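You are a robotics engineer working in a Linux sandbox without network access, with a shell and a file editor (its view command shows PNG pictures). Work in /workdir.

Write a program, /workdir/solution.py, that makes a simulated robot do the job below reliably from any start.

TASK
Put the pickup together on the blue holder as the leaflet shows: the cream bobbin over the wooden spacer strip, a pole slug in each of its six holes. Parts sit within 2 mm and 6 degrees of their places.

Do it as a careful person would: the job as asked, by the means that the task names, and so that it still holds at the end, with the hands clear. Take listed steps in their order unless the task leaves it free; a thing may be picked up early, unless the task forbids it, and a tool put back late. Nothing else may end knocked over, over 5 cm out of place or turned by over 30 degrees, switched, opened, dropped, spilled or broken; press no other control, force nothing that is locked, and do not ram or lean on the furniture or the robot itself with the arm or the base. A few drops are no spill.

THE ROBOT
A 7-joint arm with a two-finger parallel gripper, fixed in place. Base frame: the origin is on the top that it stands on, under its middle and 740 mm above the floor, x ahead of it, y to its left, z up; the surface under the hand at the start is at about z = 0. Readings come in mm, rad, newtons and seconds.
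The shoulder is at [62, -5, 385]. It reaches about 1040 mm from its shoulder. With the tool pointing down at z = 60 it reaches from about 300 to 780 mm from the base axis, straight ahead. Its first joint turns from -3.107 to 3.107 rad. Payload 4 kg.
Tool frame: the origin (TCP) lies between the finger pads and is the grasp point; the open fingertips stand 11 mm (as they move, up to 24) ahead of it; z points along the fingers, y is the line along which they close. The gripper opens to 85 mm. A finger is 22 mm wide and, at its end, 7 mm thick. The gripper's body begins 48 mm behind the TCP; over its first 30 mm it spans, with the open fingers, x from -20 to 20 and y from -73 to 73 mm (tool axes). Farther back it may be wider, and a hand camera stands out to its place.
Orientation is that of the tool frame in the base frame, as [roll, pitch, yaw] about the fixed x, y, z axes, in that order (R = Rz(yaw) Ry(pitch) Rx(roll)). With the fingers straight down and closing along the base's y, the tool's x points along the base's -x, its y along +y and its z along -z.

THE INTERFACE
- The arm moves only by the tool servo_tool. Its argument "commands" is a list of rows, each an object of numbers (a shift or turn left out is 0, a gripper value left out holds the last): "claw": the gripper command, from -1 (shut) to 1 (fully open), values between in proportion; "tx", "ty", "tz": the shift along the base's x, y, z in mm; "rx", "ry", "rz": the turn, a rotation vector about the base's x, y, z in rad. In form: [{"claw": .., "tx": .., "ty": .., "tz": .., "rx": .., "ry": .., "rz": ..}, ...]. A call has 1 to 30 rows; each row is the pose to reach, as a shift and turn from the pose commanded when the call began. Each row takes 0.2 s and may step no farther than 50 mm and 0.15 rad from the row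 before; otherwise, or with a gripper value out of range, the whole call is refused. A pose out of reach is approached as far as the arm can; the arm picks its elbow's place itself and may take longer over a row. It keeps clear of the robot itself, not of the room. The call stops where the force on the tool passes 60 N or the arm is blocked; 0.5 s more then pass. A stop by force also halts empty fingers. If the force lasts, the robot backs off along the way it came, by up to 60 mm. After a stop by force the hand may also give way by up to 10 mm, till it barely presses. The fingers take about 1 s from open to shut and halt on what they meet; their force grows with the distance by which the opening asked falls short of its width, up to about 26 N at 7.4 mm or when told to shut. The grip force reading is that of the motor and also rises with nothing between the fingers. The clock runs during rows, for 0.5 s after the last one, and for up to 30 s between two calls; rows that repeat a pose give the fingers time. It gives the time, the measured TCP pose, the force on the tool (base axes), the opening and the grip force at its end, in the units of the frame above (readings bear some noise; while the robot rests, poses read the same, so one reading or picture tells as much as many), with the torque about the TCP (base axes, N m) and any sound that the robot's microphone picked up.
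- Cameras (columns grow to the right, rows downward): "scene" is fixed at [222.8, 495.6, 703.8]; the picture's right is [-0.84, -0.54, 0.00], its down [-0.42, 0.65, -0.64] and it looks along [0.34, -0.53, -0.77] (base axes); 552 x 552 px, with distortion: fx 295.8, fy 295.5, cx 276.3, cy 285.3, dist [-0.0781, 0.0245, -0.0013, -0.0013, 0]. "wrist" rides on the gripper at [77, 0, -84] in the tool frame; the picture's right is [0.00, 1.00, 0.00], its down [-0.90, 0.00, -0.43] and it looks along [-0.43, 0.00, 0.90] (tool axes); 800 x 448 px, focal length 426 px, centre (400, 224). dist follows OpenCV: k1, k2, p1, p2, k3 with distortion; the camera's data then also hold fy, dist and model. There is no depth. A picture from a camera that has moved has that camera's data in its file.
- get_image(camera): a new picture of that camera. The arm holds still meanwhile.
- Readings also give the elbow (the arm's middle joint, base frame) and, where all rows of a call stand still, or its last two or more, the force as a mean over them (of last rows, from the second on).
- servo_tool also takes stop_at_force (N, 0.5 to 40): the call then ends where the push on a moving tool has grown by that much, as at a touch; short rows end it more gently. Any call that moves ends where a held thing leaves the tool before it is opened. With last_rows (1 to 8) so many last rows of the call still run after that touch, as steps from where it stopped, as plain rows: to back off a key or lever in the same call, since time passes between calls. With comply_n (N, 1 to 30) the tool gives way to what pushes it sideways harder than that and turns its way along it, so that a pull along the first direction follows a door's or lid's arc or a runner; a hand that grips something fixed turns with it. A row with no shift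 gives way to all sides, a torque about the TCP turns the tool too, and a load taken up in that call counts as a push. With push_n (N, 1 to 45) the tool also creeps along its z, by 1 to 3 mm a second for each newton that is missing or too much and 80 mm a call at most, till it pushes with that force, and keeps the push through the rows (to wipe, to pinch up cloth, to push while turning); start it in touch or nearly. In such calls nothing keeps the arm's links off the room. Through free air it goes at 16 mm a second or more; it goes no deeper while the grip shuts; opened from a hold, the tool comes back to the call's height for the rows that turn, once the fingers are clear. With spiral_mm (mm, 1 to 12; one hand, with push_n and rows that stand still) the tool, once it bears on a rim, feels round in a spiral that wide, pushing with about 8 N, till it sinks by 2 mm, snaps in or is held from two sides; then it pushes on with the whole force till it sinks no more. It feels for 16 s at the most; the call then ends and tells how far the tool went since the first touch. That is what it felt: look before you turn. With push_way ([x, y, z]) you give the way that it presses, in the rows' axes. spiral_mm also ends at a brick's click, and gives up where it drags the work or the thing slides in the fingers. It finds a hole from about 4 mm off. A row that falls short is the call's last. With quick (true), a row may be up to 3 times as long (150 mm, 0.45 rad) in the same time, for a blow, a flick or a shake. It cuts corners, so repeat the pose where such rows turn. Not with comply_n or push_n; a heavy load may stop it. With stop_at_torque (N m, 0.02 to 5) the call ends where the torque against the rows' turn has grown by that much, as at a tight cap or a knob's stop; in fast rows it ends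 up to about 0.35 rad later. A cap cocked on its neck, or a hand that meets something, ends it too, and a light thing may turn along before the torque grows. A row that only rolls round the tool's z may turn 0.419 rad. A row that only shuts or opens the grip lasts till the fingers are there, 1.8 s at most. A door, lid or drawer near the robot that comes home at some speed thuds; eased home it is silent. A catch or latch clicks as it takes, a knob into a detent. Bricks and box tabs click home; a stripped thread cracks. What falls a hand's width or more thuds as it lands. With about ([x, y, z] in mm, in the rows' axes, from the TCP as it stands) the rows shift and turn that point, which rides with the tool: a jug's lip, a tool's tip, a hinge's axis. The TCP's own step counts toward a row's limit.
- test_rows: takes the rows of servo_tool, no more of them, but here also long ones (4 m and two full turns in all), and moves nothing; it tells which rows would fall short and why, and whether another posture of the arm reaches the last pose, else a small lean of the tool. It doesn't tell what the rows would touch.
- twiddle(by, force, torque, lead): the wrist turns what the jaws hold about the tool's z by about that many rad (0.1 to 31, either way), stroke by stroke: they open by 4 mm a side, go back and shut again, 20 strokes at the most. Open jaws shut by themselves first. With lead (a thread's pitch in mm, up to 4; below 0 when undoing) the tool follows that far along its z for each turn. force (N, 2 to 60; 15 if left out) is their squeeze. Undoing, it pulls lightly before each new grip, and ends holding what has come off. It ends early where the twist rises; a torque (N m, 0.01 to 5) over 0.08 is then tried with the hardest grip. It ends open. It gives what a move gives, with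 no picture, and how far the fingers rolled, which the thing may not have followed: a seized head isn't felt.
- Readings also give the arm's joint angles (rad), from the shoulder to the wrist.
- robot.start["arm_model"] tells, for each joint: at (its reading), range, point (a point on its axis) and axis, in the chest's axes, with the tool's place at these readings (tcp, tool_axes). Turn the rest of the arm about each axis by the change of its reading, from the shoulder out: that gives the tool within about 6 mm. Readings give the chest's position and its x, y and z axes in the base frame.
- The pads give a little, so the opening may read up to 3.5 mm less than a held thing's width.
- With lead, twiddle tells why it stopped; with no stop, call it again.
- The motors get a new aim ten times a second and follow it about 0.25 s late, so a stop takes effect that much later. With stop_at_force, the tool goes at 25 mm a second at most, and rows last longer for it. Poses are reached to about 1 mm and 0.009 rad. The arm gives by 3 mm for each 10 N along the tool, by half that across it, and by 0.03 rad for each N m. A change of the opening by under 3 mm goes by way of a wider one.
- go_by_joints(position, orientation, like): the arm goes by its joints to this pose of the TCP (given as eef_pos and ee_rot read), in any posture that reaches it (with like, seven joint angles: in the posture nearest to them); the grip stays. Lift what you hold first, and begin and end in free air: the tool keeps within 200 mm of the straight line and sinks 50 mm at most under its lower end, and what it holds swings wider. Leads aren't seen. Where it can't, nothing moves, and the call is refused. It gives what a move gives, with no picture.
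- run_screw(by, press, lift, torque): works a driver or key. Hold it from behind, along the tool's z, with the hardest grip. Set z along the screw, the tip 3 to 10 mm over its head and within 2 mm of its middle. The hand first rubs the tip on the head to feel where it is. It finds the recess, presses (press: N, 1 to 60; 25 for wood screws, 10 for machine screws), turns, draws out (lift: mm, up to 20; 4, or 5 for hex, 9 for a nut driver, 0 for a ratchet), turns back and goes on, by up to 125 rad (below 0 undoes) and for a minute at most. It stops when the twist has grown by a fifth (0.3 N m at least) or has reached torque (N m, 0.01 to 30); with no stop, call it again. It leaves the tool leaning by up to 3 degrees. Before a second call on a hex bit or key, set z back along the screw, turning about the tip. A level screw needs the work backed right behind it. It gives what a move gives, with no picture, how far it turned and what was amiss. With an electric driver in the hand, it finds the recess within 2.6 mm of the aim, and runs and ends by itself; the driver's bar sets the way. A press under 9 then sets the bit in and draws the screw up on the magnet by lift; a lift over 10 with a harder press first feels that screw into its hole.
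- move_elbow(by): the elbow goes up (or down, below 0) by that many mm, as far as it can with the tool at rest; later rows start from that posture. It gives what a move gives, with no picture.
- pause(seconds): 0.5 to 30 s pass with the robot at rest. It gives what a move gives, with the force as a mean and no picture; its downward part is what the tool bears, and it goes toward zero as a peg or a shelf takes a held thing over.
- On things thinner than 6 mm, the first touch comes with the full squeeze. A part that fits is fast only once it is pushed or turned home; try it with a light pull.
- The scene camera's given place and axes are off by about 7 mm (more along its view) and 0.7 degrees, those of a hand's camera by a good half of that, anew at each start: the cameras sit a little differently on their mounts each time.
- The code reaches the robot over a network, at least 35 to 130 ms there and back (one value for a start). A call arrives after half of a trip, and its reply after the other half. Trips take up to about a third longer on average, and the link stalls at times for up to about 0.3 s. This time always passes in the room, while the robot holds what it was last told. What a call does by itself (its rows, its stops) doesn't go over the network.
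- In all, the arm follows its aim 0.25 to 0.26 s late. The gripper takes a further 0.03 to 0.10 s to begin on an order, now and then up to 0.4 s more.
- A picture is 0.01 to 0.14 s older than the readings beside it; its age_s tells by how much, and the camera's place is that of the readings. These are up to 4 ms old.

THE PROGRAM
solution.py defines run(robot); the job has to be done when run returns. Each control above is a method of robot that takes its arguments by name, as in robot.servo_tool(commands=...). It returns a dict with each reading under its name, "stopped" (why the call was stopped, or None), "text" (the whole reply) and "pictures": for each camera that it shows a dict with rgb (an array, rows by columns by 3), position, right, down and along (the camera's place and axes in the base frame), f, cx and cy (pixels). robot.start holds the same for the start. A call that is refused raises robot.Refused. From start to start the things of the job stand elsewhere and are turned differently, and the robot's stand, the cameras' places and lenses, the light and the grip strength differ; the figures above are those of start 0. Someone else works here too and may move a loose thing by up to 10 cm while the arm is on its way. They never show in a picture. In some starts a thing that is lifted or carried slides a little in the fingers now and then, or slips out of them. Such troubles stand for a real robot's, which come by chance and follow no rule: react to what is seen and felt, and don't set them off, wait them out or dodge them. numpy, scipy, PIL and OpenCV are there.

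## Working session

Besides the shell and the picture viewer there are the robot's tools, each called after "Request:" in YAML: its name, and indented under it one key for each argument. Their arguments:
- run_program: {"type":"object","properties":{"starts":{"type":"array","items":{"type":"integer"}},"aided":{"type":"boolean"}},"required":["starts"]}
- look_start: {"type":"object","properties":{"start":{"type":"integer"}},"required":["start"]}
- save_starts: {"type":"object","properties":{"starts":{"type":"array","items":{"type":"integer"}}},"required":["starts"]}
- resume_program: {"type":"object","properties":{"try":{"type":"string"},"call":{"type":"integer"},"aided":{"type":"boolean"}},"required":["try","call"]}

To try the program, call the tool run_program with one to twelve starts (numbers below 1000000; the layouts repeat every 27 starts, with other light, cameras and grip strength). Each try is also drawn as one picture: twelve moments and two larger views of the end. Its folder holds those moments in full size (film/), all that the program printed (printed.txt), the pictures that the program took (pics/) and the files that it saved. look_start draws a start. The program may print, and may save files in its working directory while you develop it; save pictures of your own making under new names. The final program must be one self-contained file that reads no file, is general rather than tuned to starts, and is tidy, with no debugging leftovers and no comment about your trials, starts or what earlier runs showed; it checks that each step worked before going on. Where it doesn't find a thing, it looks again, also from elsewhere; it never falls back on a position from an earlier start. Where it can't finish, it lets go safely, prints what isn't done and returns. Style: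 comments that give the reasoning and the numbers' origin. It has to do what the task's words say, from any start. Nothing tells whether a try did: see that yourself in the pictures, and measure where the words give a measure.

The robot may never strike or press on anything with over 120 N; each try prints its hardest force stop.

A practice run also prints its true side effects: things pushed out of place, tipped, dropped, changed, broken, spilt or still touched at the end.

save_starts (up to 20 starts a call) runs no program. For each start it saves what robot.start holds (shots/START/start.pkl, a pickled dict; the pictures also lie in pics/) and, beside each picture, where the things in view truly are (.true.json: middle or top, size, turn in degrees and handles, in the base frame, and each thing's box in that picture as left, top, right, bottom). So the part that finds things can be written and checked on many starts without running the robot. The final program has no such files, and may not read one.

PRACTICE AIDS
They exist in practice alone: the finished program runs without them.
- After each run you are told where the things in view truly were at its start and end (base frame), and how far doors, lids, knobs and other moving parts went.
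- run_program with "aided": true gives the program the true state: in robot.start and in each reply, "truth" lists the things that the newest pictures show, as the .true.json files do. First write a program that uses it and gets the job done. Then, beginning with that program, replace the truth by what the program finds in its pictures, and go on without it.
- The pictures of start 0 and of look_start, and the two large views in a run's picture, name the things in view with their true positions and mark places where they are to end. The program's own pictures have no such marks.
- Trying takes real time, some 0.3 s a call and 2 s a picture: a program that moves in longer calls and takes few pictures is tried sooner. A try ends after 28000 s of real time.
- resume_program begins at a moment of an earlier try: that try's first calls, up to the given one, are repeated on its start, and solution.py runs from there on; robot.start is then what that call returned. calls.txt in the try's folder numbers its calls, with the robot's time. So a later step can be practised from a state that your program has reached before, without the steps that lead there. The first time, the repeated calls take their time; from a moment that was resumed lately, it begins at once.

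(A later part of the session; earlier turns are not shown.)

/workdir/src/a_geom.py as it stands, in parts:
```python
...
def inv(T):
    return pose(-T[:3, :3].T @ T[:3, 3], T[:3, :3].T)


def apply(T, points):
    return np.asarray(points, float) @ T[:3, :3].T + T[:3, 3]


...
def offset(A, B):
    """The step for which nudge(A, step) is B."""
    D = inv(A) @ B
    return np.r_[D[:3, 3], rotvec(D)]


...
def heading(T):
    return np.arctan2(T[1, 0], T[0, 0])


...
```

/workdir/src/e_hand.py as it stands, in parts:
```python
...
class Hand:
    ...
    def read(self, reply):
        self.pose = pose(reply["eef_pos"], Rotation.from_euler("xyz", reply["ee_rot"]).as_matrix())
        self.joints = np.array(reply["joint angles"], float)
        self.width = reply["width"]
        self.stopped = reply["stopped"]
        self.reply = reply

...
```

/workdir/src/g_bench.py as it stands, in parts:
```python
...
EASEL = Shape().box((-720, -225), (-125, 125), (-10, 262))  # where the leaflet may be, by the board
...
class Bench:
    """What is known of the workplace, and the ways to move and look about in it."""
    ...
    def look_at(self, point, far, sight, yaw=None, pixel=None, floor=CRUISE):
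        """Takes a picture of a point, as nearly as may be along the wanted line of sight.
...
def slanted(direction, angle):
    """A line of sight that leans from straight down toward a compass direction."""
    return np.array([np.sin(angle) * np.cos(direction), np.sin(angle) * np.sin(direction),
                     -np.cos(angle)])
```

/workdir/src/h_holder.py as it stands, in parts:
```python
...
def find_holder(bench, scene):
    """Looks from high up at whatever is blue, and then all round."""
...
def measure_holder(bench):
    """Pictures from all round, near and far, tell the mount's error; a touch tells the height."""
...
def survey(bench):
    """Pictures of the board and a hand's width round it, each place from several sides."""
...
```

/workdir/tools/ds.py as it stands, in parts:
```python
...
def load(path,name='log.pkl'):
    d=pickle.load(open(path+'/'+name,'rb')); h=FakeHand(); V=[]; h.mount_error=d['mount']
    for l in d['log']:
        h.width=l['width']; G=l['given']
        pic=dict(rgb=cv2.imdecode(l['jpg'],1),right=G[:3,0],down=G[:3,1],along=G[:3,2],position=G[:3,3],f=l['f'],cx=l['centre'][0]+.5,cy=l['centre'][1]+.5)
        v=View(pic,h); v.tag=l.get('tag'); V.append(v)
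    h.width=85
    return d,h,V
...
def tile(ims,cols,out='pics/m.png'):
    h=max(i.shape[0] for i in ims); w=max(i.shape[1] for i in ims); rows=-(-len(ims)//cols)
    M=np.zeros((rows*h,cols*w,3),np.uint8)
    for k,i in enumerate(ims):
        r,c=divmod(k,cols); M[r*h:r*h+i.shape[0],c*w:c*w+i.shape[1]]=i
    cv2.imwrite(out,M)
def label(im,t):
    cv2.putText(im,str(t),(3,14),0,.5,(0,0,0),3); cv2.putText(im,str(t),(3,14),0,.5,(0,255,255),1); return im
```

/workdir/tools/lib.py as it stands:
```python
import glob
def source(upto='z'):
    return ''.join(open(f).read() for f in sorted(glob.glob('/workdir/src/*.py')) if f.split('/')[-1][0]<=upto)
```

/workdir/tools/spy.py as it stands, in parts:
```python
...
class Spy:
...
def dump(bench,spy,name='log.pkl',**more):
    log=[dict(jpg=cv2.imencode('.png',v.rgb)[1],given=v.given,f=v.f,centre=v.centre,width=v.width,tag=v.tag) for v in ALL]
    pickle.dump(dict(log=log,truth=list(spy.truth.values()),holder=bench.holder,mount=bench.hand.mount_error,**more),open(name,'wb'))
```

```bash
cd /workdir; cat src/g_bench.py src/h_holder.py; cat tools/ds.py tools/spy.py tools/mk.sh
```

```text
# ---------------------------------------------------------------------------------------------
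# The workplace, and moves that keep clear of it.
# ---------------------------------------------------------------------------------------------

# Spheres round the hand and the wrist, outlined from the scene camera: tool's x, y, z, radius.
BODY = np.array([(0, 50, -50, 26), (0, -50, -50, 26), (81, 0, -97, 28), (0, 0, -110, 45),
                 (-50, 0, -105, 28), (56, 30, -150, 25), (56, -30, -150, 25), (0, 0, -180, 48),
                 (0, 0, -260, 50), (0, 0, -320, 55)], float)
STAND = Shape().box((-125, 125), (-115, 230), (0, 105))   # the plate that the arm stands on
EASEL = Shape().box((-720, -225), (-125, 125), (-10, 262))  # where the leaflet may be, by the board
CRUISE = 62.0   # over the tallest things about: the guitar (45 mm), the finished pickup (53 mm)
HIGH = 310.0    # over the easels, which are 265 mm tall


class Setback(Exception):
    """A step didn't work out."""


class Views:
    """The tool's turns and the places in the picture from which a view is chosen."""

    turns = np.repeat([0, 0.3, -0.3, 0.7, -0.7, 1.2, -1.2, 1.8, -1.8, 2.5, -2.5, np.pi], 33)
    tilts = np.tile([(0, 0)] + [(size * np.cos(k * np.pi / 4), size * np.sin(k * np.pi / 4))
                                for size in (0.12, 0.25, 0.38, 0.52) for k in range(8)], (12, 1))
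    axes = np.array([tool_turn(turn, tilt) for turn, tilt in zip(turns, tilts)])
    # Pixels from the middle; the upper part of the picture is the one the fingers leave free.
    pixels = np.array([(u, v) for u in range(-210, 211, 70) for v in (-100, -40, 20)])


class Bench:
    """What is known of the workplace, and the ways to move and look about in it."""

    def __init__(self, robot):
        self.hand = Hand(robot)
        self.holder = None
        self.tall = [(STAND, np.eye(4))]
        self.views = []

    def fingertips(self, T, width=None):
        width = self.hand.width if width is None else width
        return apply(T, [(x, s * (width / 2 + 7), tip_ahead(width)) for x in (-11, 11)
                         for s in (1, -1)])

    def lowest(self, T):
        return min(self.fingertips(T)[:, 2].min(), (apply(T, BODY[:, :3])[:, 2] - BODY[:, 3]).min())

    def room(self, T, width=None):
        """The gap between the hand at T and the tall things."""
        points = np.vstack([apply(T, BODY[:, :3]), self.fingertips(T, width)])
        radii = np.r_[BODY[:, 3], np.full(4, 6)]
        return min((shape.distance(apply(inv(place), points)) - radii).min()
                   for shape, place in self.tall)

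    def route(self, T, floor, laps):
        """The rows of the shortest way to T that crosses over the floor height, or None."""
        here = self.hand.pose
        least = min(12, self.room(here) - 1, self.room(T) - 1)
        detours = [[]]
        if self.holder is not None:
            over = apply(self.holder, [40, 40, 130])
            detours += [[pose(over, end[:3, :3]) for end in (here, T)]]
        for height in (floor, floor + 60, HIGH):
            for detour in detours:
                stops = [shifted(stop, max(0, height - self.lowest(stop)) * UP)
                         for stop in (here, *detour, T)]
                stops, poses = [here, *stops, T], []
                for k, (A, B) in enumerate(zip(stops, stops[1:])):
                    turning = k == len(stops) // 2 - 1
                    if np.abs(A - B).max() > 0.01 or turning and laps:
                        poses += way(A, B, laps=laps * turning)
                if all(self.room(P) >= least and reachable(P, 1) for P in poses):
                    return poses
        return None

    def travel(self, T, floor=CRUISE):
        """Goes to T through free air, turning the way round that the last joint allows."""
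        hand, limit = self.hand, np.pi + 0.2   # the elbow makes up for a little
        for attempt in range(4):
            spin = hand.spin_at(T)
            poses = self.route(T, floor, -int(np.sign(spin)) * (abs(spin) > limit))
            if poses is None:
                raise Setback("there is no free way")
            if not poses or hand.follow(poses):
                return
            if hand.stopped:
                raise Setback(hand.stopped)
            if abs(hand.joints[6]) > 3 and limit > 3:
                limit = 3
            elif attempt < 2:
                self.untwist()
        raise Setback("the arm can't get there")

    def untwist(self):
        """The wrist swings wide as it flips back, so that this is done high over the holder."""
        place = self.hand.pose[:3, 3] if self.holder is None else self.holder[:3, 3]
        T = pose([*place[:2], HIGH + 50], tool_turn(yaw_and_tilt(self.hand.pose)[0]))
        poses = self.route(T, CRUISE, 0)
        if poses is not None and (not poses or self.hand.follow(poses)):
            self.hand.untwist()

    def look(self):
        self.views.append(self.hand.look())
        return self.views[-1]

    def look_at(self, point, far, sight, yaw=None, pixel=None, floor=CRUISE):
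        """Takes a picture of a point, as nearly as may be along the wanted line of sight.

        yaw and pixel: the tool's yaw and the point's place in the picture, where they matter.
        """
        hand = self.hand
        firm = yaw is not None
        axes = rot_z(yaw if firm else yaw_and_tilt(hand.pose)[0]) @ Views.axes
        rays = unit(np.c_[Views.pixels, np.full(len(Views.pixels), 426)])
        sights = np.einsum("aij,bj->abi", axes, rays @ CAMERA[:3, :3].T)
        aside = np.linalg.norm(Views.pixels - (pixel or (0, -40)), axis=1)
        cost = (3 * np.arccos(np.clip(sights @ unit(sight), -1, 1))
                + (np.abs(Views.turns) * (0.6 if firm else 0.25)
                   + 1.2 * np.linalg.norm(Views.tilts, axis=1))[:, None]
                + aside / (60 if pixel else 700))
        farther = np.array([0, 25, 60, 110])
        cost = cost[..., None] + farther / 90
        tried = 0
        for index in np.argsort(cost, axis=None)[:4000]:
            a, b, c = np.unravel_index(index, cost.shape)
            T = pose(point - sights[a, b] * (far + farther[c]) - axes[a] @ CAMERA[:3, 3], axes[a])
            if (abs(spin_of(T)) < 2.7 and self.lowest(T) > floor - 8 and reachable(T)
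                    and self.room(T) > 15):
                try:
                    self.travel(T, min(floor, self.lowest(T)))
                    return self.look()
                except Setback:
                    tried += 1
                    if tried == 3:
                        break
        return None

    def yaw_for(self, point, spin):
        """The tool's yaw over a point, for an angle of the last joint."""
        return spin + np.arctan2(point[1], point[0] - SHOULDER[0]) - np.pi


def slanted(direction, angle):
    """A line of sight that leans from straight down toward a compass direction."""
    return np.array([np.sin(angle) * np.cos(direction), np.sin(angle) * np.sin(direction),
                     -np.cos(angle)])


# ---------------------------------------------------------------------------------------------
# Finding the holder, and calibrating the hand camera on it.
# ---------------------------------------------------------------------------------------------

def blobs(mask, least):
    """The pixels (column, row) of each connected patch of a mask that has at least so many."""
    labels, _ = ndimage.label(mask)
    for label, box in enumerate(ndimage.find_objects(labels), 1):
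        rows, columns = np.nonzero(labels[box] == label)
        if len(rows) >= least:
            yield np.c_[columns + box[1].start, rows + box[0].start]


def on_level(eye, rays, z):
    """Where rays from an eye meet the height z."""
    return eye + rays * ((z - eye[2]) / np.minimum(rays[..., 2:], -0.05))


def bluish(rgb):
    """Blue paint; unlike the teal guitar, it has less green than blue."""
    red, green, blue = np.moveaxis(cv2.blur(rgb.astype(np.float32), (3, 3)) + 5, 2, 0)
    return (blue > 1.12 * red) & (blue > 1.04 * green)


def frame_of(points):
    """Middle, length, width and direction of the least rectangle round points, from above."""
    middle, (a, b), angle = cv2.minAreaRect(points[:, :2].astype(np.float32))
    return np.array(middle), max(a, b), min(a, b), np.radians(angle + 90 * (b > a))


def blue_places(picture):
    """Where the scene camera shows blue on the bench, the likeliest for the holder first."""
    axes = np.array([picture["right"], picture["down"], picture["along"]], float)
    places = []
    for pixels in blobs(bluish(picture["rgb"]), 25):
        local = np.c_[(pixels - [picture["cx"], picture["cy"]]) / picture["f"],
                      np.ones(len(pixels))]
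        points = on_level(np.array(picture["position"], float), unit(local @ axes), 20)
        middle, length, width, _ = frame_of(points)
        if 250 < np.linalg.norm(middle) < 850 and length < 200:
            places.append((abs(length - 112) + abs(width - 60), np.r_[middle, 20]))
    return [place for _, place in sorted(places, key=lambda p: p[0])]


def holder_in(view):
    """The holder's pose if a picture shows it, with the brown rack on its +x side."""
    eye, best = view.camera[:3, 3], (0.3, None)
    for pixels in blobs(bluish(view.rgb), 600):
        middle, length, width, angle = frame_of(on_level(eye, view.rays(pixels), 20))
        if not (95 < length < 140 and 50 < width < 90):
            continue
        for turn in (angle, angle + np.pi):
            T = fit(HOLDER, pose([*middle, BOARD_TOP], rot_z(turn)), [view], (10, 8, 6, 4, 3, 2),
                    spread=[20, 20, 3, 0.005, 0.005, 0.2])
            rack, _ = view.project(apply(T, [(x, y, 4) for x in (95, 120, 160, 185)
                                             for y in (-65, -35, -5)]))
            board, _ = view.project(apply(T, [(-x, -y, 0) for x in (75, 95, 140, 185)
                                              for y in (-40, 0, 45)]))
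            if min(view.inside(rack).sum(), view.inside(board).sum()) < 4:
                continue
            rack, board = (np.median(sample(view.image, p[view.inside(p)]), 0)
                           for p in (rack, board))
            # The rack is brown: much darker than the board, and unlike the fingers not grey.
            if rack[1] < 0.75 * board[1] and rack[0] > 1.1 * rack[2]:
                best = max(best, (match(HOLDER, T, [view]), T), key=lambda b: b[0])
    return best[1]


def find_holder(bench, scene):
    """Looks from high up at whatever is blue, and then all round."""
    hand = bench.hand
    start = hand.pose[:3, 3] * [1, 1, 0]
    round_about = [start + rot_z(k * np.pi / 4) @ [230, 0, 0] for k in range(8)]
    ahead = [rot_z(angle) @ [550, 0, 0] for angle in (0, 0.5, -0.5, 1)]
    for place in blue_places(scene)[:4] + ahead + round_about:
        for spin in (1.5, 0.3):
            yaw = bench.yaw_for(place, spin * np.sign(hand.joints[6]))
            view = bench.look_at(place, 440, slanted(yaw, 0.15), yaw, (0, -40), HIGH)
            T = holder_in(view) if view else None
            if T is not None:
                return pose([*T[:2, 3], BOARD_TOP], rot_z(heading(T)))
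    raise Setback("the blue holder was not found")


def calibrate_on_holder(bench, reaches):
    # The holder stands level, and its height is known from the touch.
    bench.holder = calibrate(bench.hand, HOLDER, bench.holder, bench.views, reaches,
                             [20, 20, 0.02, 1e-4, 1e-4, 0.1])


def measure_holder(bench):
    """Pictures from all round, near and far, tell the mount's error; a touch tells the height."""
    hand, side = bench.hand, np.sign(bench.hand.joints[6])
    top = apply(bench.holder, [0, 0, HOLDER_TOP])
    for spin, far, slant, pixel in ((2.3, 300, 0.1, (-210, -100)), (1.4, 185, 0.0, (140, -40)),
                                    (0.5, 200, 0.6, (-140, -40)), (-0.5, 300, 0.1, (210, -100)),
                                    (-1.4, 185, 0.0, (-140, -40)), (-2.3, 190, 0.55, (70, -40))):
        yaw = bench.yaw_for(top, side * spin)
        bench.look_at(top, far, slanted(yaw, slant), yaw, pixel)
    calibrate_on_holder(bench, (24, 20, 16, 12, 8, 6, 4, 3, 2, 2))
    hand.grip(0)
    yaw = min((heading(bench.holder) + k * np.pi / 2 for k in range(4)),
              key=lambda y: abs(wrap(y - bench.yaw_for(top, -side * 1.7))))
    bench.travel(pose(apply(bench.holder, [0, 0, HOLDER_TOP + tip_ahead(0) + 8]), tool_turn(yaw)))
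    if not hand.feel(-16 * UP):
        raise Setback("the holder's top was not felt")
    bench.holder[2, 3] = hand.look().tool[2, 3] - tip_ahead(0) - HOLDER_TOP
    hand.go(shifted(hand.pose, 40 * UP))
    hand.grip(OPEN)
    calibrate_on_holder(bench, (4, 3, 2, 2, 1.5, 1.5))


def survey(bench):
    """Pictures of the board and a hand's width round it, each place from several sides."""
    side = np.sign(bench.hand.joints[6])
    for y, spin, sense in ((145, 1.7, 1), (35, 0, -1), (-75, -1.7, 1)):
        for x in (-205, -110, -15, 80, 175, 270)[::sense]:
            point = apply(bench.holder, [x, y, 0])
            yaw = bench.yaw_for(point, side * spin)
            bench.look_at(point, 245, slanted(yaw, 0.15), yaw, (0, -40))
    calibrate_on_holder(bench, (3, 2, 1.5, 1.5))
import sys,pickle,time,glob,os
sys.path.insert(0,'/workdir/tools')
from lib import source
exec(source())
np.set_printoptions(precision=2,suppress=True,linewidth=200)
class FakeHand:
    def __init__(s): s.mount_error=np.eye(4); s.width=85; s.spin=0; s.pose=pose([450,200,200],POINT_DOWN)
def load(path,name='log.pkl'):
    d=pickle.load(open(path+'/'+name,'rb')); h=FakeHand(); V=[]; h.mount_error=d['mount']
    for l in d['log']:
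        h.width=l['width']; G=l['given']
        pic=dict(rgb=cv2.imdecode(l['jpg'],1),right=G[:3,0],down=G[:3,1],along=G[:3,2],position=G[:3,3],f=l['f'],cx=l['centre'][0]+.5,cy=l['centre'][1]+.5)
        v=View(pic,h); v.tag=l.get('tag'); V.append(v)
    h.width=85
    return d,h,V
def draw(view,things,box=None,scale=3,others=()):
    im=cv2.resize(view.rgb[...,::-1],None,fx=scale,fy=scale,interpolation=cv2.INTER_CUBIC)
    for k,(shape,T) in enumerate(things):
        _,_,px,_,_=edges_in_view(view,shape,T,others)
        for p in px: cv2.circle(im,tuple(np.round(((p+.5)*scale-.5)*16).astype(int).tolist()),16,[(0,0,255),(0,255,0),(255,0,255),(255,255,0)][k%4],-1,cv2.LINE_AA,4)
    if box is not None:
        c,(w,h)=box; x,y=int((c[0]-w/2)*scale),int((c[1]-h/2)*scale); im=cv2.copyMakeBorder(im,900*scale,900*scale,900*scale,900*scale,cv2.BORDER_CONSTANT)
        x=int(np.clip(x,-900*scale,1200*scale)); y=int(np.clip(y,-900*scale,900*scale))
        im=im[y+900*scale:y+900*scale+h*scale,x+900*scale:x+900*scale+w*scale].copy()
    return im
def tile(ims,cols,out='pics/m.png'):
    h=max(i.shape[0] for i in ims); w=max(i.shape[1] for i in ims); rows=-(-len(ims)//cols)
    M=np.zeros((rows*h,cols*w,3),np.uint8)
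    for k,i in enumerate(ims):
        r,c=divmod(k,cols); M[r*h:r*h+i.shape[0],c*w:c*w+i.shape[1]]=i
    cv2.imwrite(out,M)
def label(im,t):
    cv2.putText(im,str(t),(3,14),0,.5,(0,0,0),3); cv2.putText(im,str(t),(3,14),0,.5,(0,255,255),1); return im

import pickle, time, traceback
np.set_printoptions(precision=2,suppress=True,linewidth=200)
class Spy:
    def __init__(s,robot): s.r=robot; s.truth={}; s.last={}; s.start=robot.start; s.Refused=robot.Refused; s.note(robot.start); s.calls=0
    def note(s,g):
        for t in g.get('truth',[]) or []:
            s.truth[(t['name'],tuple(t['centre']))]=t; s.last[t['name']]=t
        if 'truth' in g: s.now=g['truth']
        return g
    def __getattr__(s,k):
        f=getattr(s.r,k)
        def call(**a):
            s.calls+=1
            return s.note(f(**a))
        return call
ALL=[]
_look=Hand.look
def _logged(self):
    v=_look(self); v.tag=getattr(self.robot,'calls',0); ALL.append(v); return v
Hand.look=_logged
def dump(bench,spy,name='log.pkl',**more):
    log=[dict(jpg=cv2.imencode('.png',v.rgb)[1],given=v.given,f=v.f,centre=v.centre,width=v.width,tag=v.tag) for v in ALL]
    pickle.dump(dict(log=log,truth=list(spy.truth.values()),holder=bench.holder,mount=bench.hand.mount_error,**more),open(name,'wb'))
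#!/bin/bash
# mk.sh [extra file] -> solution.py
cd /workdir; cat src/*.py $@ > solution.py; python3 -m py_compile solution.py
```

```bash
cd /workdir; cat tools/phys1.py tools/survey_run.py tools/lib.py; ls runs; cat shots/3/pics/000_wrist.true.json | head -c 3000; echo; ls shots/3 shots/3/pics; cat runs/016_start30/calls.txt | head -30
```

```text
SH={'pickup baseplate':(baseplate_shape(),22,38,1.5),'spacer strip':(spacer_shape(),4,6.2,1.0),'bar magnet':(magnet_shape(),4,12,1.5),'black bobbin':(bobbin_shape(True),12,18.4,5),'cream bobbin':(bobbin_shape(False),12,18.4,8),'pole slug':(slug_shape(),14,4.8,8.5)}
def f6(o): return f'{o[:3].round(2)} {np.degrees(o[3:]).round(1)}'
def run(robot):
    robot=Spy(robot); bench=Bench(robot); hand=bench.hand; t0=time.time()
    try:
        bench.holder=find_holder(bench,robot.start['pictures']['scene'])
        bench.tall.append((EASEL,bench.holder))
        measure_holder(bench); survey(bench)
        things=list(robot.truth.values()); placed={}; others=[(HOLDER,bench.holder)]
        def close_views(p,yaw):
            return [v for v in (bench.look_at(p,190,yaw,pitch,roll) for pitch,roll in ((0.3,0.35),(0.3,-0.35),(0,0))) if v]
        def job(name,seat,entry,stop,k=0,s=0):
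            shape,hgt,wid,low=SH[name]; t=[t for t in things if t['name']==name][k]
            P=pose(np.array(t['centre'])-[0,0,hgt/2],rot_z(np.radians(t['yaw'])))
            az=lambda y,p: abs(wrap(y-bench.yaw_for(p,0)))
            if name=='pole slug':
                P[:3,:3]=seat[:3,:3]
            opts=[(az(heading(P)+a,P[:3,3])**2+az(heading(seat)+a+b,seat[:3,3])**2,a,b) for a in (0,np.pi) for b in ((0,) if 'base' in name else (0,np.pi))]
            _,a,b=min(opts); seat=seat@pose(turn=rot_z(b))
            V=close_views(P[:3,3],heading(P)+a)
            P=fit(shape,P,V,(4,3,2,2,1.5,1.5),spread=[2,2,2,.05,.05,.05]); print('==',name,'call',robot.calls,P[:3,3],'lean',np.degrees(lean(P)).round(1),'match',round(match(shape,P,V),2))
            G=pose([s,0,low+tip_ahead(wid)],tool_turn(a))
            P[:3,:3]=rot_z(heading(P))
            T=P@G; hand.grip(wid+9)
            bench.travel(pose(T[:3,3]+(hgt-low+6)*UP,T[:3,:3]))
            v=hand.look(); P2=fit(shape,P,[v],(2,1.5,1.5),spread=[.5,.5,.1,.005,.005,.01]); print(' hover shift',f6(offset(P,P2)),round(match(shape,P2,[v]),2),'tool err',f6(offset(T,hand.pose)))
            d=T[:3,3]-hand.pose[:3,3]
            hand.feel(d*[1,1,0]-3*UP,1.5); touched=hand.feel((d[2]+3)*UP,1.5)
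            v=hand.look(); print(' down: touched',touched,f6(offset(T,hand.pose)))
            hand.grip(0); v=hand.look(); held=inv(hand.pose)@P
            print(' grip',hand.width,hand.reply['gripper_force'],hand.force,'tool',f6(offset(T,hand.pose)))
            def measure(held,tag):
                v=hand.look(); Q=fit(shape,v.tool@held,[v],(4,3,2,1.5,1.5),spread=[1,1,.3,.03,.03,.03]); new=inv(v.tool)@Q
                print(' ',tag,'call',robot.calls,f6(offset(held,new)),round(match(shape,Q,[v]),2),hand.width); return new,v
            hand.go(pose(hand.pose[:3,3]+25*UP,hand.pose[:3,:3]),15)
            held,_=measure(held,'lifted')
            T=seat@inv(held); bench.travel(pose(T[:3,3]+(entry+4)*UP,T[:3,:3]),70)
            held,v=measure(held,'hover')
            Z=others[-1] if name!='pole slug' else placed['cream bobbin']
            Z=placed.get('pickup baseplate',Z) if name!='pole slug' else Z
            Z2=fit(Z[0],Z[1],[v],(2,1.5,1.5),others=[(shape,v.tool@held)]+[o for o in others if o is not Z],spread=[.5,.5,.05,.001,.001,.005]); print('  target shift',f6(offset(Z[1],Z2)))
            T=seat@inv(held); d=T[:3,3]-hand.pose[:3,3]; print('  tool err',f6(offset(T,hand.pose)))
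            hand.feel(d*[1,1,0]-2*UP,1); v=hand.look(); print('  part err',f6(offset(seat,hand.pose@held)))
            touched=hand.feel((T[2,3]+stop-hand.pose[2,3])*UP,1,3); held,v=measure(held,'down')
            print('  touched',touched,hand.force,'part err',f6(offset(seat,hand.pose@held)))
            hand.grip(wid+4); hand.look(); hand.go(pose(hand.pose[:3,3]+30*UP,hand.pose[:3,:3]),15); hand.grip(OPEN)
            V=close_views(seat[:3,3],yaw_and_tilt(hand.pose)[0])
            Q=fit(shape,seat,V,(4,3,2,1.5,1.5),others=others); print('  end',f6(offset(seat,Q)),round(match(shape,Q,V,others),2),[(t['centre'],t['yaw'],t['tilt']) for t in robot.now if t['name']==name and np.linalg.norm(t['centre']-seat[:3,3])<50])
            Q=Q@pose(turn=rot_z(b)); placed[name]=(shape,Q); others.append(placed[name]); return Q
        B=job('pickup baseplate',bench.holder@pose([0,0,16]),6,-1)
        B=pose([*B[:2,3],bench.holder[2,3]+16],rot_z(heading(B)))
        job('spacer strip',B@pose([0,9.6,10]),12,-1)
        job('bar magnet',B@pose([0,0,10]),4,-1,s=-10)
        job('black bobbin',B@pose([0,-9.6,14]),8,-1)
        C=job('cream bobbin',B@pose([0,9.6,14]),8,-1)
        C=pose([*C[:2,3],B[2,3]+14],rot_z(heading(C)))
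        for k in range(3): job('pole slug',C@pose([HOLE_XS[k],0,0]),12,-1,k)
    except Exception: traceback.print_exc()
    finally: dump(bench,robot)

import pickle, time
class Spy:
    def __init__(s,robot): s.r=robot; s.truth={}; s.start=robot.start; s.Refused=robot.Refused; s.note(robot.start)
    def note(s,g):
        for t in g.get('truth',[]) or []:
            s.truth[(t['name'],tuple(t['centre']))]=t
        return g
    def __getattr__(s,k):
        f=getattr(s.r,k)
        return lambda **a: s.note(f(**a))
def dump(bench,spy,name='log.pkl'):
    log=[dict(jpg=cv2.imencode('.png',v.rgb)[1],given=v.given,f=v.f,centre=v.centre,width=v.width) for v in bench.views]
    pickle.dump(dict(log=log,truth=list(spy.truth.values()),holder=bench.holder,mount=bench.hand.mount_error),open(name,'wb'))
def run(robot):
    robot=Spy(robot); bench=Bench(robot); t=time.time()
    try:
        bench.holder=find_holder(bench,robot.start['pictures']['scene'])
        print('found after',len(bench.views),bench.holder[:3,3],np.degrees(heading(bench.holder)))
        bench.tall.append((EASEL,bench.holder))
        for x in (-260,):
            p=apply(bench.holder,[x,0,0])
            bench.look_at(p,440,bench.yaw_for(p,2.0*np.sign(bench.hand.spin)),floor=HIGH)
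        measure_holder(bench)
        print(len(bench.views),offset(np.eye(4),bench.hand.mount_error).round(4),bench.holder[:3,3],np.degrees(heading(bench.holder)))
        survey(bench)
        print(len(bench.views),offset(np.eye(4),bench.hand.mount_error).round(4),bench.holder[:3,3],np.degrees(heading(bench.holder)),bench.hand.reply['clock'],time.time()-t)
    finally:
        dump(bench,robot)
import glob
def source(upto='z'):
    return ''.join(open(f).read() for f in sorted(glob.glob('/workdir/src/*.py')) if f.split('/')[-1][0]<=upto)
002_start1
004_start4
005_start4
006_start4
007_start5
008_start5
009_start5
010_start5
011_start5
012_start0
012_start3
012_start4
013_start1
013_start12
013_start4
014_start3
015_start3
016_start30
016_start57
017_start30
018_start30
019_start30
020_start30
{"time_s": 0.0, "things": [{"name": "pickup baseplate", "centre": [636.0, 444.0, 20.0], "size": [95.0, 38.0, 22.0], "yaw": -76.0, "tilt": 0, "foot_top_z": [9.0, 31.0], "box": [753, 252, 800, 287]}, {"name": "bar magnet", "centre": [618.0, 240.0, 2.0], "size": [56.0, 12.0, 4.0], "yaw": 9.0, "tilt": 0, "foot_top_z": [0.0, 4.0], "box": [606, 219, 622, 267]}, {"name": "spacer strip", "centre": [660.0, 331.0, 19.0], "size": [70.0, 6.0, 4.0], "yaw": -180.0, "tilt": 0, "foot_top_z": [17.0, 21.0], "box": [682, 256, 709, 312]}, {"name": "black bobbin", "centre": [342.0, 318.0, 15.0], "size": [72.0, 18.0, 12.0], "yaw": 35.0, "tilt": 0, "foot_top_z": [9.0, 21.0]}, {"name": "cream bobbin", "centre": [601.0, 283.0, 6.0], "size": [72.0, 18.0, 12.0], "yaw": -175.0, "tilt": 0, "foot_top_z": [0.0, 12.0], "box": [643, 197, 676, 263]}, {"name": "pole slug", "centre": [500.0, 300.0, 7.0], "size": [5.0, 5.0, 14.0], "yaw": 141.0, "tilt": 0, "foot_top_z": [0.0, 14.0], "box": [700, 132, 713, 140]}, {"name":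 "pole slug", "centre": [581.0, 339.0, 16.0], "size": [5.0, 5.0, 14.0], "yaw": 30.0, "tilt": 0, "foot_top_z": [9.0, 23.0], "box": [718, 213, 732, 222]}, {"name": "thumbwheel", "centre": [560.0, 20.0, 25.0], "size": [20.0, 20.0, 6.0], "yaw": 180.0, "tilt": 0, "foot_top_z": [22.0, 28.0], "box": [401, 191, 421, 211]}, {"name": "switch tip", "centre": [560.0, -20.0, 23.0], "size": [12.0, 12.0, 18.0], "yaw": 180.0, "tilt": 0, "foot_top_z": [14.0, 32.0], "box": [363, 191, 376, 208]}, {"name": "thumbwheel", "centre": [560.0, 60.0, 25.0], "size": [20.0, 20.0, 6.0], "yaw": 180.0, "tilt": 0, "foot_top_z": [22.0, 28.0], "box": [442, 191, 463, 211]}, {"name": "thumbwheel block", "centre": [560.0, 20.0, 15.0], "size": [48.0, 124.0, 29.0], "yaw": 180.0, "tilt": 0, "foot_top_z": [0.0, 29.0], "box": [347, 169, 475, 218]}, {"name": "pick tin", "centre": [455.0, 96.0, 9.0], "size": [60.0, 40.0, 17.0], "yaw": 178.0, "tilt": 0, "foot_top_z": [0.0, 17.0], "box": [471, 48, 525, 121]}, {"name": "dome knob", "centre": [633.0, -26.0, 9.0], "size": [21.0, 21.0, 18.0], "yaw": -180.0, "tilt": 0, "foot_top_z": [0.0, 19.0], "box": [356, 245, 377, 269]}, {"name": "dome knob", "centre": [633.0, 32.0, 9.0], "size": [21.0, 21.0, 18.0], "yaw": -180.0, "tilt": 0, "foot_top_z": [0.0, 19.0], "box": [411, 246, 431, 269]}, {"name": "string box", "centre": [455.0, 172.0, 9.0], "size": [78.0, 46.0, 18.0], "yaw": -177.0, "tilt": 0, "foot_top_z": [0.0, 18.0], "box": [549, 37, 619, 133]}, {"name": "dome knob", "centre": [633.0, 90.0, 9.0], "size": [21.0, 21.0, 18.0], "yaw": -180.0, "tilt": 0, "foot_top_z": [0.0, 19.0], "box": [463, 246, 485, 269]}]}
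shots/3:
pics
start.pkl

shots/3/pics:
000_scene.json
000_scene.png
000_scene.true.json
000_wrist.json
000_wrist.png
000_wrist.true.json
1 2.6 s servo_tool
2 2.6 s get_image
3 5.4 s servo_tool
4 5.5 s get_image
5 8.4 s servo_tool
6 8.5 s get_image
7 11.0 s servo_tool
8 11.1 s get_image
9 13.6 s servo_tool
10 13.7 s get_image
11 16.0 s servo_tool
12 16.1 s get_image
13 18.4 s servo_tool
14 18.4 s get_image
15 20.4 s servo_tool
16 21.5 s servo_tool
17 23.6 s servo_tool
18 23.6 s get_image
19 24.4 s servo_tool
20 26.1 s servo_tool
21 30.4 s servo_tool
22 30.4 s get_image
23 33.8 s servo_tool
24 33.8 s get_image
25 35.0 s servo_tool
26 35.0 s get_image
27 36.3 s servo_tool
28 36.4 s get_image
29 37.5 s servo_tool
30 37.5 s get_image
```

View /workdir/start0/pics/000_scene.png

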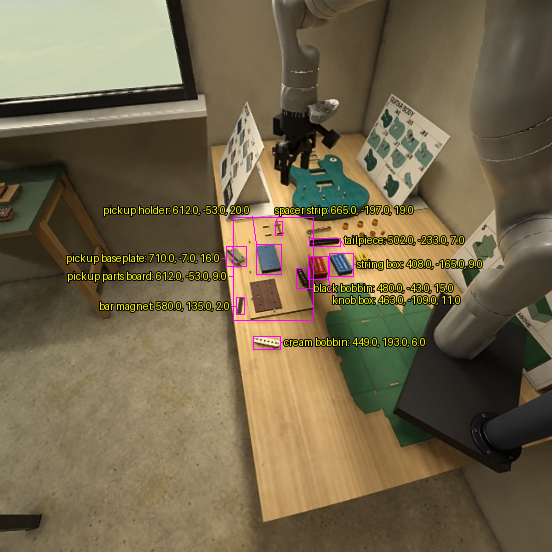

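View /workdir/start0/pics/000_wrist.png

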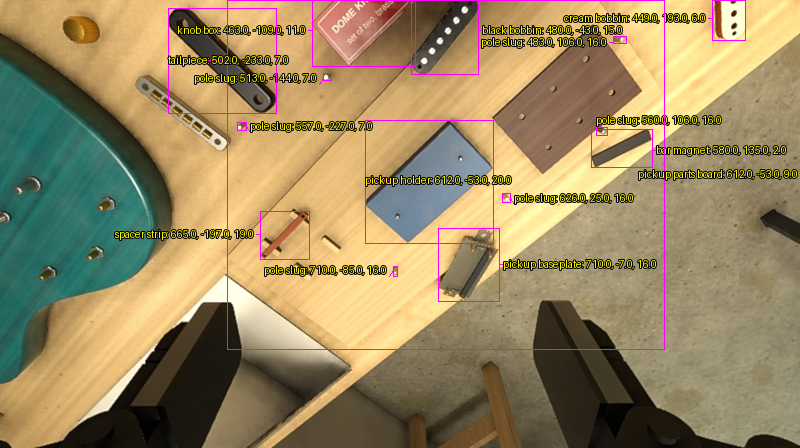

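```bash
cd /workdir; cat > tools/survey_run.py <<'EOF'

def run(robot):
    robot=Spy(robot); bench=Bench(robot); t=time.time()
    try:
        bench.holder=find_holder(bench,robot.start['pictures']['scene'])
        print('found after',len(bench.views),bench.holder[:3,3],np.degrees(heading(bench.holder)))
        bench.tall.append((EASEL,bench.holder))
        p=apply(bench.holder,[-240,0,60])
        for y in (0.5,-0.5):
            bench.look_at(p,400,slanted(heading(bench.holder)+np.pi+y,0.45),floor=200)
        measure_holder(bench)
        survey(bench)
        print(len(bench.views),offset(np.eye(4),bench.hand.mount_error).round(3),bench.holder[:3,3],np.degrees(heading(bench.holder)),bench.hand.reply['clock'],time.time()-t)
    except Exception: traceback.print_exc()
    finally:
        dump(bench,robot)
EOF
tools/mk.sh tools/spy.py tools/survey_run.py; cat tools/devlib.py | head -30
```

```text
import numpy as np, cv2, time, json, pickle
from scipy.spatial.transform import Rotation as Rot
def pose(r):
    return np.array(r['eef_pos'],float), Rot.from_euler('xyz',r['ee_rot']).as_matrix()
def down(yaw):
    return Rot.from_euler('z',yaw).as_matrix()@np.diag([-1.,1,-1])
CAMP=np.array([77,0,-84.]); CAMR=np.array([[0,1,0],[-0.9027,0,-0.4303],[-0.4303,0,0.9027]]).T
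def look(cam,tgt,up=(0,0,1)):
    a=np.array(tgt,float)-cam; a/=np.linalg.norm(a)
    r=np.cross(a,up); r/=np.linalg.norm(r); d=np.cross(a,r)
    R=np.array([r,d,a]).T@CAMR.T
    return np.array(cam)-R@CAMP,R
class Dev:
    def __init__(s,robot):
        s.r=robot; s.last=robot.start; s.p,s.R=pose(robot.start)
    def go(s,p,R=None,step=40,**k):
        R=s.R if R is None else R
        p=np.array(p,float)
        rv=Rot.from_matrix(R@s.R.T).as_rotvec(); d=p-s.p
        n=int(max(1,np.ceil(np.linalg.norm(d)/step),np.ceil(np.linalg.norm(rv)/0.14)))
        claw=k.pop('claw',None)
        rows=[dict(zip(('tx','ty','tz','rx','ry','rz'),map(float,np.r_[d,rv]*(i+1)/n))) for i in range(n)]
        if claw is not None:
            for w in rows: w['claw']=claw
        s.last=s.r.servo_tool(commands=rows,**k)
        s.p,s.R=p,R
        if s.last['stopped']: print('STOP',s.last['stopped']); s.p,s.R=pose(s.last)
        return s.last
```

Request:
run_program:
  starts: [5,22,23,0]
  aided: true

```text
start 5: the program ran to its end; ended at 79 s after 65 calls; force stops 0; side effects: none; picture: runs/021_start5/film.png
truly, at the start (base frame, mm): pickup baseplate middle [503.0, 480.0, 20.0], turned 16.0 degrees; bar magnet middle [666.0, 386.0, 11.0], turned -174.0 degrees; spacer strip middle [610.0, 331.0, 19.0], turned -180.0 degrees; black bobbin middle [262.0, 308.0, 15.0], turned 5.0 degrees; cream bobbin middle [554.0, 260.0, 6.0], turned 155.0 degrees; pole slug middle [433.0, 477.0, 16.0], turned 175.0 degrees; pole slug middle [692.0, 305.0, 7.0], turned -105.0 degrees; knob box middle [405.0, 250.0, 11.0], turned 176.0 degrees; pickup holder middle [470.0, 395.0, 20.0], turned -180.0 degrees; string box middle [405.0, 172.0, 9.0], turned -177.0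 degrees; pickup parts board middle [470.0, 395.0, 9.0], turned -180.0 degrees; green mailer left inner wall middle [296.0, 175.0, 2.0], turned to -0.0 degrees (shut 90.0, open 0.0); green mailer left front ear middle [217.0, 256.0, 2.0], turned to -0.0 degrees (shut 90.0, open 0.0); green mailer left wall top middle [263.0, 175.0, 2.0], turned to -0.0 degrees (shut 90.0, open 0.0); tailpiece middle [526.0, 204.0, 7.0], turned 174.0 degrees; green mailer left outer wall middle [229.0, 175.0, 2.0], turned to -0.0 degrees (shut 90.0, open 0.0)
truly, at the end (base frame, mm): pickup baseplate middle [503.0, 480.0, 20.0], turned 16.0 degrees; bar magnet middle [666.0, 386.0, 11.0], turned -174.0 degrees; spacer strip middle [610.0, 331.0, 19.0], turned 180.0 degrees; black bobbin middle [262.0, 308.0, 15.0], turned 5.0 degrees; cream bobbin middle [554.0, 260.0, 6.0], turned 155.0 degrees; pole slug middle [216.0, 485.0, 7.0], turned -160.0 degrees; pole slug middle [270.0, 364.0, 16.0], turned -89.0 degrees; pole slug middle [208.0, 419.0, 7.0], turned -106.0 degrees; green mailer left front ear middle [217.0, 256.0, 2.0], turned to -0.0 degrees (shut 90.0, open 0.0); green mailer front wall middle [100.0, 257.0, 2.0], turned to 0.0 degrees (shut 90.0, open 0.0); pickup parts board middle [470.0, 395.0, 9.0], turned -180.0 degrees; pickup holder middle [470.0, 395.0, 20.0], turned 180.0 degrees; green mailer left outer wall middle [229.0, 175.0, 2.0], turned to -0.0 degrees (shut 90.0, open 0.0); green mailer left wall top middle [263.0, 175.0, 2.0], turned to -0.0 degrees (shut 90.0, open 0.0); green mailer left inner wall middle [296.0, 175.0, 2.0], turned to -0.0 degrees (shut 90.0, open 0.0); green mailer right front ear middle [-17.0, 256.0, 2.0], turned to -0.0 degrees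 (shut 90.0, open 0.0)
truly, parts that move: green mailer left inner wall turns from 90 (shut) to 0 (open) degrees: -0 at the start, -0 to -0 on the way, -0 at the end; green mailer left front ear turns from 90 (shut) to 0 (open) degrees: -0 at the start, -0 to -0 on the way, -0 at the end; green mailer left wall top turns from 90 (shut) to 0 (open) degrees: -0 at the start, -0 to -0 on the way, -0 at the end; green mailer left outer wall turns from 90 (shut) to 0 (open) degrees: -0 at the start, -0 to -0 on the way, -0 at the end; green mailer left back ear turns from 90 (shut) to 0 (open) degrees: 0 at the start, 0 to 0 on the way, 0 at the end; green mailer front wall turns from 90 (shut) to 0 (open) degrees: 0 at the start, 0 to 0 on the way, 0 at the end; green mailer back wall turns from 90 (shut) to 0 (open) degrees: -0 at the start, -0 to -0 on the way, -0 at the end; green mailer right front ear turns from 90 (shut) to 0 (open) degrees: -0 at the start, -0 to -0 on the way, -0 at the end
found after 1 [476.09 393.81   8.7 ] -179.9436560447266
27 [-0.88 -2.12 -4.02  0.   -0.01  0.  ] [470.01 395.36   8.69] -179.97751143942227 78.8 83.30323839187622

start 22: the program ran to its end; ended at 66 s after 61 calls; force stops 0; side effects: none; picture: runs/021_start22/film.png
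truly, at the start (base frame, mm): pickup baseplate middle [606.0, 453.0, 20.0], turned -124.0 degrees; bar magnet middle [699.0, 308.0, 2.0], turned -101.0 degrees; spacer strip middle [610.0, 331.0, 19.0], turned 180.0 degrees; black bobbin middle [301.0, 291.0, 12.0], turned -105.0 degrees; cream bobbin middle [490.0, 309.0, 15.0], turned 179.0 degrees; pole slug middle [602.0, 279.0, 7.0], turned 151.0 degrees; pole slug middle [381.0, 506.0, 7.0], turned 9.0 degrees; pole slug middle [539.0, 266.0, 7.0], turned -43.0 degrees; pole slug middle [470.0, 260.0, 7.0], turned -107.0 degrees; pole slug middle [537.0, 476.0, 16.0], turned 117.0 degrees; pickup holder middle [470.0, 395.0, 20.0], turned 180.0 degrees; pickup parts board middle [470.0, 395.0, 9.0], turned 180.0 degrees; knob box middle [405.0, 250.0, 11.0], turned 176.0 degrees; string box middle [405.0, 172.0, 9.0], turned -177.0 degrees; green mailer left front ear middle [217.0, 256.0, 2.0], turned to -0.0 degrees (shut 90.0, open 0.0); green mailer left inner wall middle [296.0, 175.0, 2.0], turned to -0.0 degrees (shut 90.0, open 0.0)
truly, at the end (base frame, mm): pickup baseplate middle [606.0, 453.0, 20.0], turned -124.0 degrees; bar magnet middle [699.0, 308.0, 2.0], turned -101.0 degrees; spacer strip middle [610.0, 331.0, 19.0], turned 180.0 degrees; black bobbin middle [301.0, 291.0, 12.0], turned -105.0 degrees; cream bobbin middle [490.0, 309.0, 15.0], turned 179.0 degrees; pole slug middle [381.0, 506.0, 7.0], turned 9.0 degrees; pole slug middle [246.0, 404.0, 7.0], turned 18.0 degrees; green mailer left front ear middle [217.0, 256.0, 2.0], turned to -0.0 degrees (shut 90.0, open 0.0); green mailer front wall middle [100.0, 257.0, 2.0], turned to 0.0 degrees (shut 90.0, open 0.0); pickup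 parts board middle [470.0, 395.0, 9.0], turned 180.0 degrees; pickup holder middle [470.0, 395.0, 20.0], turned 180.0 degrees; knob box middle [405.0, 250.0, 11.0], turned 176.0 degrees; green mailer left outer wall middle [229.0, 175.0, 2.0], turned to -0.0 degrees (shut 90.0, open 0.0); green mailer left wall top middle [263.0, 175.0, 2.0], turned to -0.0 degrees (shut 90.0, open 0.0); green mailer left inner wall middle [296.0, 175.0, 2.0], turned to -0.0 degrees (shut 90.0, open 0.0); green mailer middle [100.0, 175.0, 2.0], turned 180.0 degrees
truly, parts that move: green mailer left front ear turns from 90 (shut) to 0 (open) degrees: -0 at the start, -0 to -0 on the way, -0 at the end; green mailer left inner wall turns from 90 (shut) to 0 (open) degrees: -0 at the start, -0 to -0 on the way, -0 at the end; green mailer left wall top turns from 90 (shut) to 0 (open) degrees: -0 at the start, -0 to -0 on the way, -0 at the end; green mailer left outer wall turns from 90 (shut) to 0 (open) degrees: -0 at the start, -0 to -0 on the way, -0 at the end; green mailer left back ear turns from 90 (shut) to 0 (open) degrees: 0 at the start, 0 to 0 on the way, 0 at the end; green mailer front wall turns from 90 (shut) to 0 (open) degrees: 0 at the start, 0 to 0 on the way, 0 at the end; green mailer back wall turns from 90 (shut) to 0 (open) degrees: -0 at the start, -0 to -0 on the way, -0 at the end; green mailer right front ear turns from 90 (shut) to 0 (open) degrees: -0 at the start, -0 to -0 on the way, -0 at the end
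found after 1 [470.73 396.54   8.7 ] -179.61250089593509
27 [ 0.01 -0.51  8.34  0.   -0.    0.01] [470.05 395.03   8.62] -179.94461245448346 66.1 75.25175356864929

start 23: the program ran to its end; ended at 73 s after 61 calls; force stops 0; side effects: none; picture: runs/021_start23/film.png
truly, at the start (base frame, mm): pickup baseplate middle [765.0, -87.0, 16.0], turned -175.0 degrees; bar magnet middle [590.0, -209.0, 2.0], turned -33.0 degrees; spacer strip middle [665.0, -197.0, 19.0], turned 135.0 degrees; black bobbin middle [446.0, 21.0, 15.0], turned 78.0 degrees; cream bobbin middle [382.0, 138.0, 6.0], turned -84.0 degrees; pole slug middle [702.0, 35.0, 7.0], turned -155.0 degrees; pole slug middle [681.0, 23.0, 7.0], turned -22.0 degrees; pole slug middle [632.0, 74.0, 2.0], turned -77.0 degrees; pole slug middle [702.0, -278.0, 7.0], turned 19.0 degrees; pole slug middle [654.0, 43.0, 7.0], turned -14.0 degrees; pole slug middle [704.0, -35.0, 16.0], turned 130.0 degrees; thumbwheel middle [403.0, -318.0, 25.0], turned 135.0 degrees; thumbwheel middle [375.0, -346.0, 25.0], turned 135.0 degrees; dome knob middle [476.0, -349.0, 9.0], turned 135.0 degrees; switch tip middle [346.0, -375.0, 23.0], turned 135.0 degrees; thumbwheel block middle [375.0, -346.0, 15.0], turned 135.0 degrees
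truly, at the end (base frame, mm): bar magnet middle [590.0, -209.0, 2.0], turned -33.0 degrees; black bobbin middle [446.0, 21.0, 15.0], turned 78.0 degrees; cream bobbin middle [382.0, 138.0, 6.0], turned -84.0 degrees; pole slug middle [632.0, 74.0, 2.0], turned -77.0 degrees; green mailer left front ear middle [334.0, 27.0, 2.0], turned to -0.0 degrees (shut 90.0, open 0.0); green mailer front wall middle [252.0, 111.0, 2.0], turned to 0.0 degrees (shut 90.0, open 0.0); pickup parts board middle [612.0, -53.0, 9.0], turned 135.0 degrees; pickup holder middle [612.0, -53.0, 20.0], turned 135.0 degrees; knob box middle [463.0, -110.0, 11.0], turned 131.0 degrees; green mailer left outer wall middle [286.0, -38.0, 2.0], turned to -0.0 degrees (shut 90.0, open 0.0); green mailer left wall top middle [310.0, -62.0, 2.0], turned to -0.0 degrees (shut 90.0, open 0.0); green mailer left inner wall middle [333.0, -85.0, 2.0], turned to -0.0 degrees (shut 90.0, open 0.0); green mailer right front ear middle [168.0, 193.0, 2.0], turned to -0.0 degrees (shut 90.0, open 0.0); green mailer middle [194.0, 53.0, 2.0], turned 135.0 degrees; string box middle [408.0, -165.0, 9.0], turned 138.0 degrees; green mailer left back ear middle [221.0, -87.0, 2.0], turned to 0.0 degrees (shut 90.0, open 0.0)
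truly, parts that move: green mailer left front ear turns from 90 (shut) to 0 (open) degrees: -0 at the start, -0 to -0 on the way, -0 at the end; green mailer left inner wall turns from 90 (shut) to 0 (open) degrees: -0 at the start, -0 to -0 on the way, -0 at the end; green mailer left wall top turns from 90 (shut) to 0 (open) degrees: -0 at the start, -0 to -0 on the way, -0 at the end; green mailer left outer wall turns from 90 (shut) to 0 (open) degrees: -0 at the start, -0 to -0 on the way, -0 at the end; green mailer left back ear turns from 90 (shut) to 0 (open) degrees: 0 at the start, 0 to 0 on the way, 0 at the end; green mailer front wall turns from 90 (shut) to 0 (open) degrees: 0 at the start, 0 to 0 on the way, 0 at the end; green mailer back wall turns from 90 (shut) to 0 (open) degrees: -0 at the start, -0 to -0 on the way, -0 at the end; green mailer right front ear turns from 90 (shut) to 0 (open) degrees: -0 at the start, -0 to -0 on the way, -0 at the end
found after 1 [612.74 -46.35   8.7 ] 134.6356345545911
27 [ 4.82 -3.81 -2.09  0.01 -0.01 -0.01] [611.59 -52.64   8.35] 135.08121308312695 73.0 77.81034898757935

start 0: the program ran to its end; ended at 76 s after 63 calls; force stops 0; side effects: none; picture: runs/021_start0/film.png
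truly, at the start (base frame, mm): pickup baseplate middle [710.0, -7.0, 16.0], turned 159.0 degrees; bar magnet middle [580.0, 135.0, 2.0], turned 120.0 degrees; spacer strip middle [665.0, -197.0, 19.0], turned 135.0 degrees; black bobbin middle [480.0, -43.0, 15.0], turned -39.0 degrees; cream bobbin middle [449.0, 193.0, 6.0], turned -160.0 degrees; pole slug middle [513.0, -144.0, 7.0], turned 8.0 degrees; pole slug middle [557.0, -227.0, 7.0], turned -1.0 degrees; pole slug middle [483.0, 106.0, 16.0], turned 43.0 degrees; pole slug middle [560.0, 106.0, 16.0], turned 96.0 degrees; pole slug middle [626.0, 25.0, 16.0], turned 41.0 degrees; pole slug middle [710.0, -85.0, 16.0], turned -55.0 degrees; pickup holder middle [612.0, -53.0, 20.0], turned 135.0 degrees; knob box middle [463.0, -109.0, 11.0], turned 131.0 degrees; pickup parts board middle [612.0, -53.0, 9.0], turned 135.0 degrees; tailpiece middle [502.0, -233.0, 7.0], turned 132.0 degrees; string box middle [408.0, -165.0, 9.0], turned 138.0 degrees
truly, at the end (base frame, mm): pickup baseplate middle [710.0, -7.0, 16.0], turned 159.0 degrees; bar magnet middle [580.0, 135.0, 2.0], turned 120.0 degrees; spacer strip middle [665.0, -197.0, 19.0], turned 135.0 degrees; black bobbin middle [480.0, -43.0, 15.0], turned -39.0 degrees; cream bobbin middle [449.0, 193.0, 6.0], turned -160.0 degrees; pole slug middle [483.0, 106.0, 16.0], turned 43.0 degrees; pole slug middle [560.0, 106.0, 16.0], turned 96.0 degrees; green mailer left front ear middle [334.0, 27.0, 2.0], turned to -0.0 degrees (shut 90.0, open 0.0); green mailer front wall middle [252.0, 111.0, 2.0], turned to 0.0 degrees (shut 90.0, open 0.0); pickup parts board middle [612.0, -53.0, 9.0], turned 135.0 degrees; pickup holder middle [612.0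, -53.0, 20.0], turned 135.0 degrees; knob box middle [463.0, -109.0, 11.0], turned 131.0 degrees; green mailer left outer wall middle [286.0, -38.0, 2.0], turned to -0.0 degrees (shut 90.0, open 0.0); green mailer left wall top middle [310.0, -62.0, 2.0], turned to -0.0 degrees (shut 90.0, open 0.0); green mailer left inner wall middle [333.0, -85.0, 2.0], turned to -0.0 degrees (shut 90.0, open 0.0); green mailer right front ear middle [168.0, 193.0, 2.0], turned to -0.0 degrees (shut 90.0, open 0.0)
truly, parts that move: green mailer left inner wall turns from 90 (shut) to 0 (open) degrees: -0 at the start, -0 to -0 on the way, -0 at the end; green mailer left front ear turns from 90 (shut) to 0 (open) degrees: -0 at the start, -0 to -0 on the way, -0 at the end; green mailer left wall top turns from 90 (shut) to 0 (open) degrees: -0 at the start, -0 to -0 on the way, -0 at the end; green mailer left outer wall turns from 90 (shut) to 0 (open) degrees: -0 at the start, -0 to -0 on the way, -0 at the end; green mailer left back ear turns from 90 (shut) to 0 (open) degrees: 0 at the start, 0 to 0 on the way, 0 at the end; green mailer front wall turns from 90 (shut) to 0 (open) degrees: 0 at the start, 0 to 0 on the way, 0 at the end; green mailer back wall turns from 90 (shut) to 0 (open) degrees: -0 at the start, -0 to -0 on the way, -0 at the end; green mailer right front ear turns from 90 (shut) to 0 (open) degrees: -0 at the start, -0 to -0 on the way, -0 at the end
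found after 1 [617.67 -51.16   8.7 ] 135.2157510725713
27 [ 2.94 -0.92 -2.37  0.    0.01  0.  ] [611.43 -52.83   8.72] 135.08774973126583 75.8 81.53843522071838
```

```bash
cd /workdir; cat > /tmp/t.py <<'EOF'
exec(open('/workdir/tools/ds.py').read())
ims=[]
for s in (5,22,23):
    d,h,V=load(f'runs/021_start{s}')
    for k in (0,1): ims.append(label(cv2.resize(V[k].rgb[...,::-1],None,fx=.8,fy=.8),f'{s}/{k}'))
    print([ (t['name'],apply(inv(d['holder']),t['centre']).round(),t['size'],t['yaw']) for t in d['truth'] if 'leaf' in t['name']])
tile(ims,2)
EOF
python3 /tmp/t.py
```

```text
[('leaflet', array([-501.,   -1.,  124.]), [420.0, 193.0, 265.0], 175.0)]
[('leaflet', array([-452.,   -8.,  124.]), [420.0, 193.0, 265.0], 180.0)]
[('leaflet', array([-486.,  -10.,  125.]), [420.0, 193.0, 265.0], 132.0)]
```

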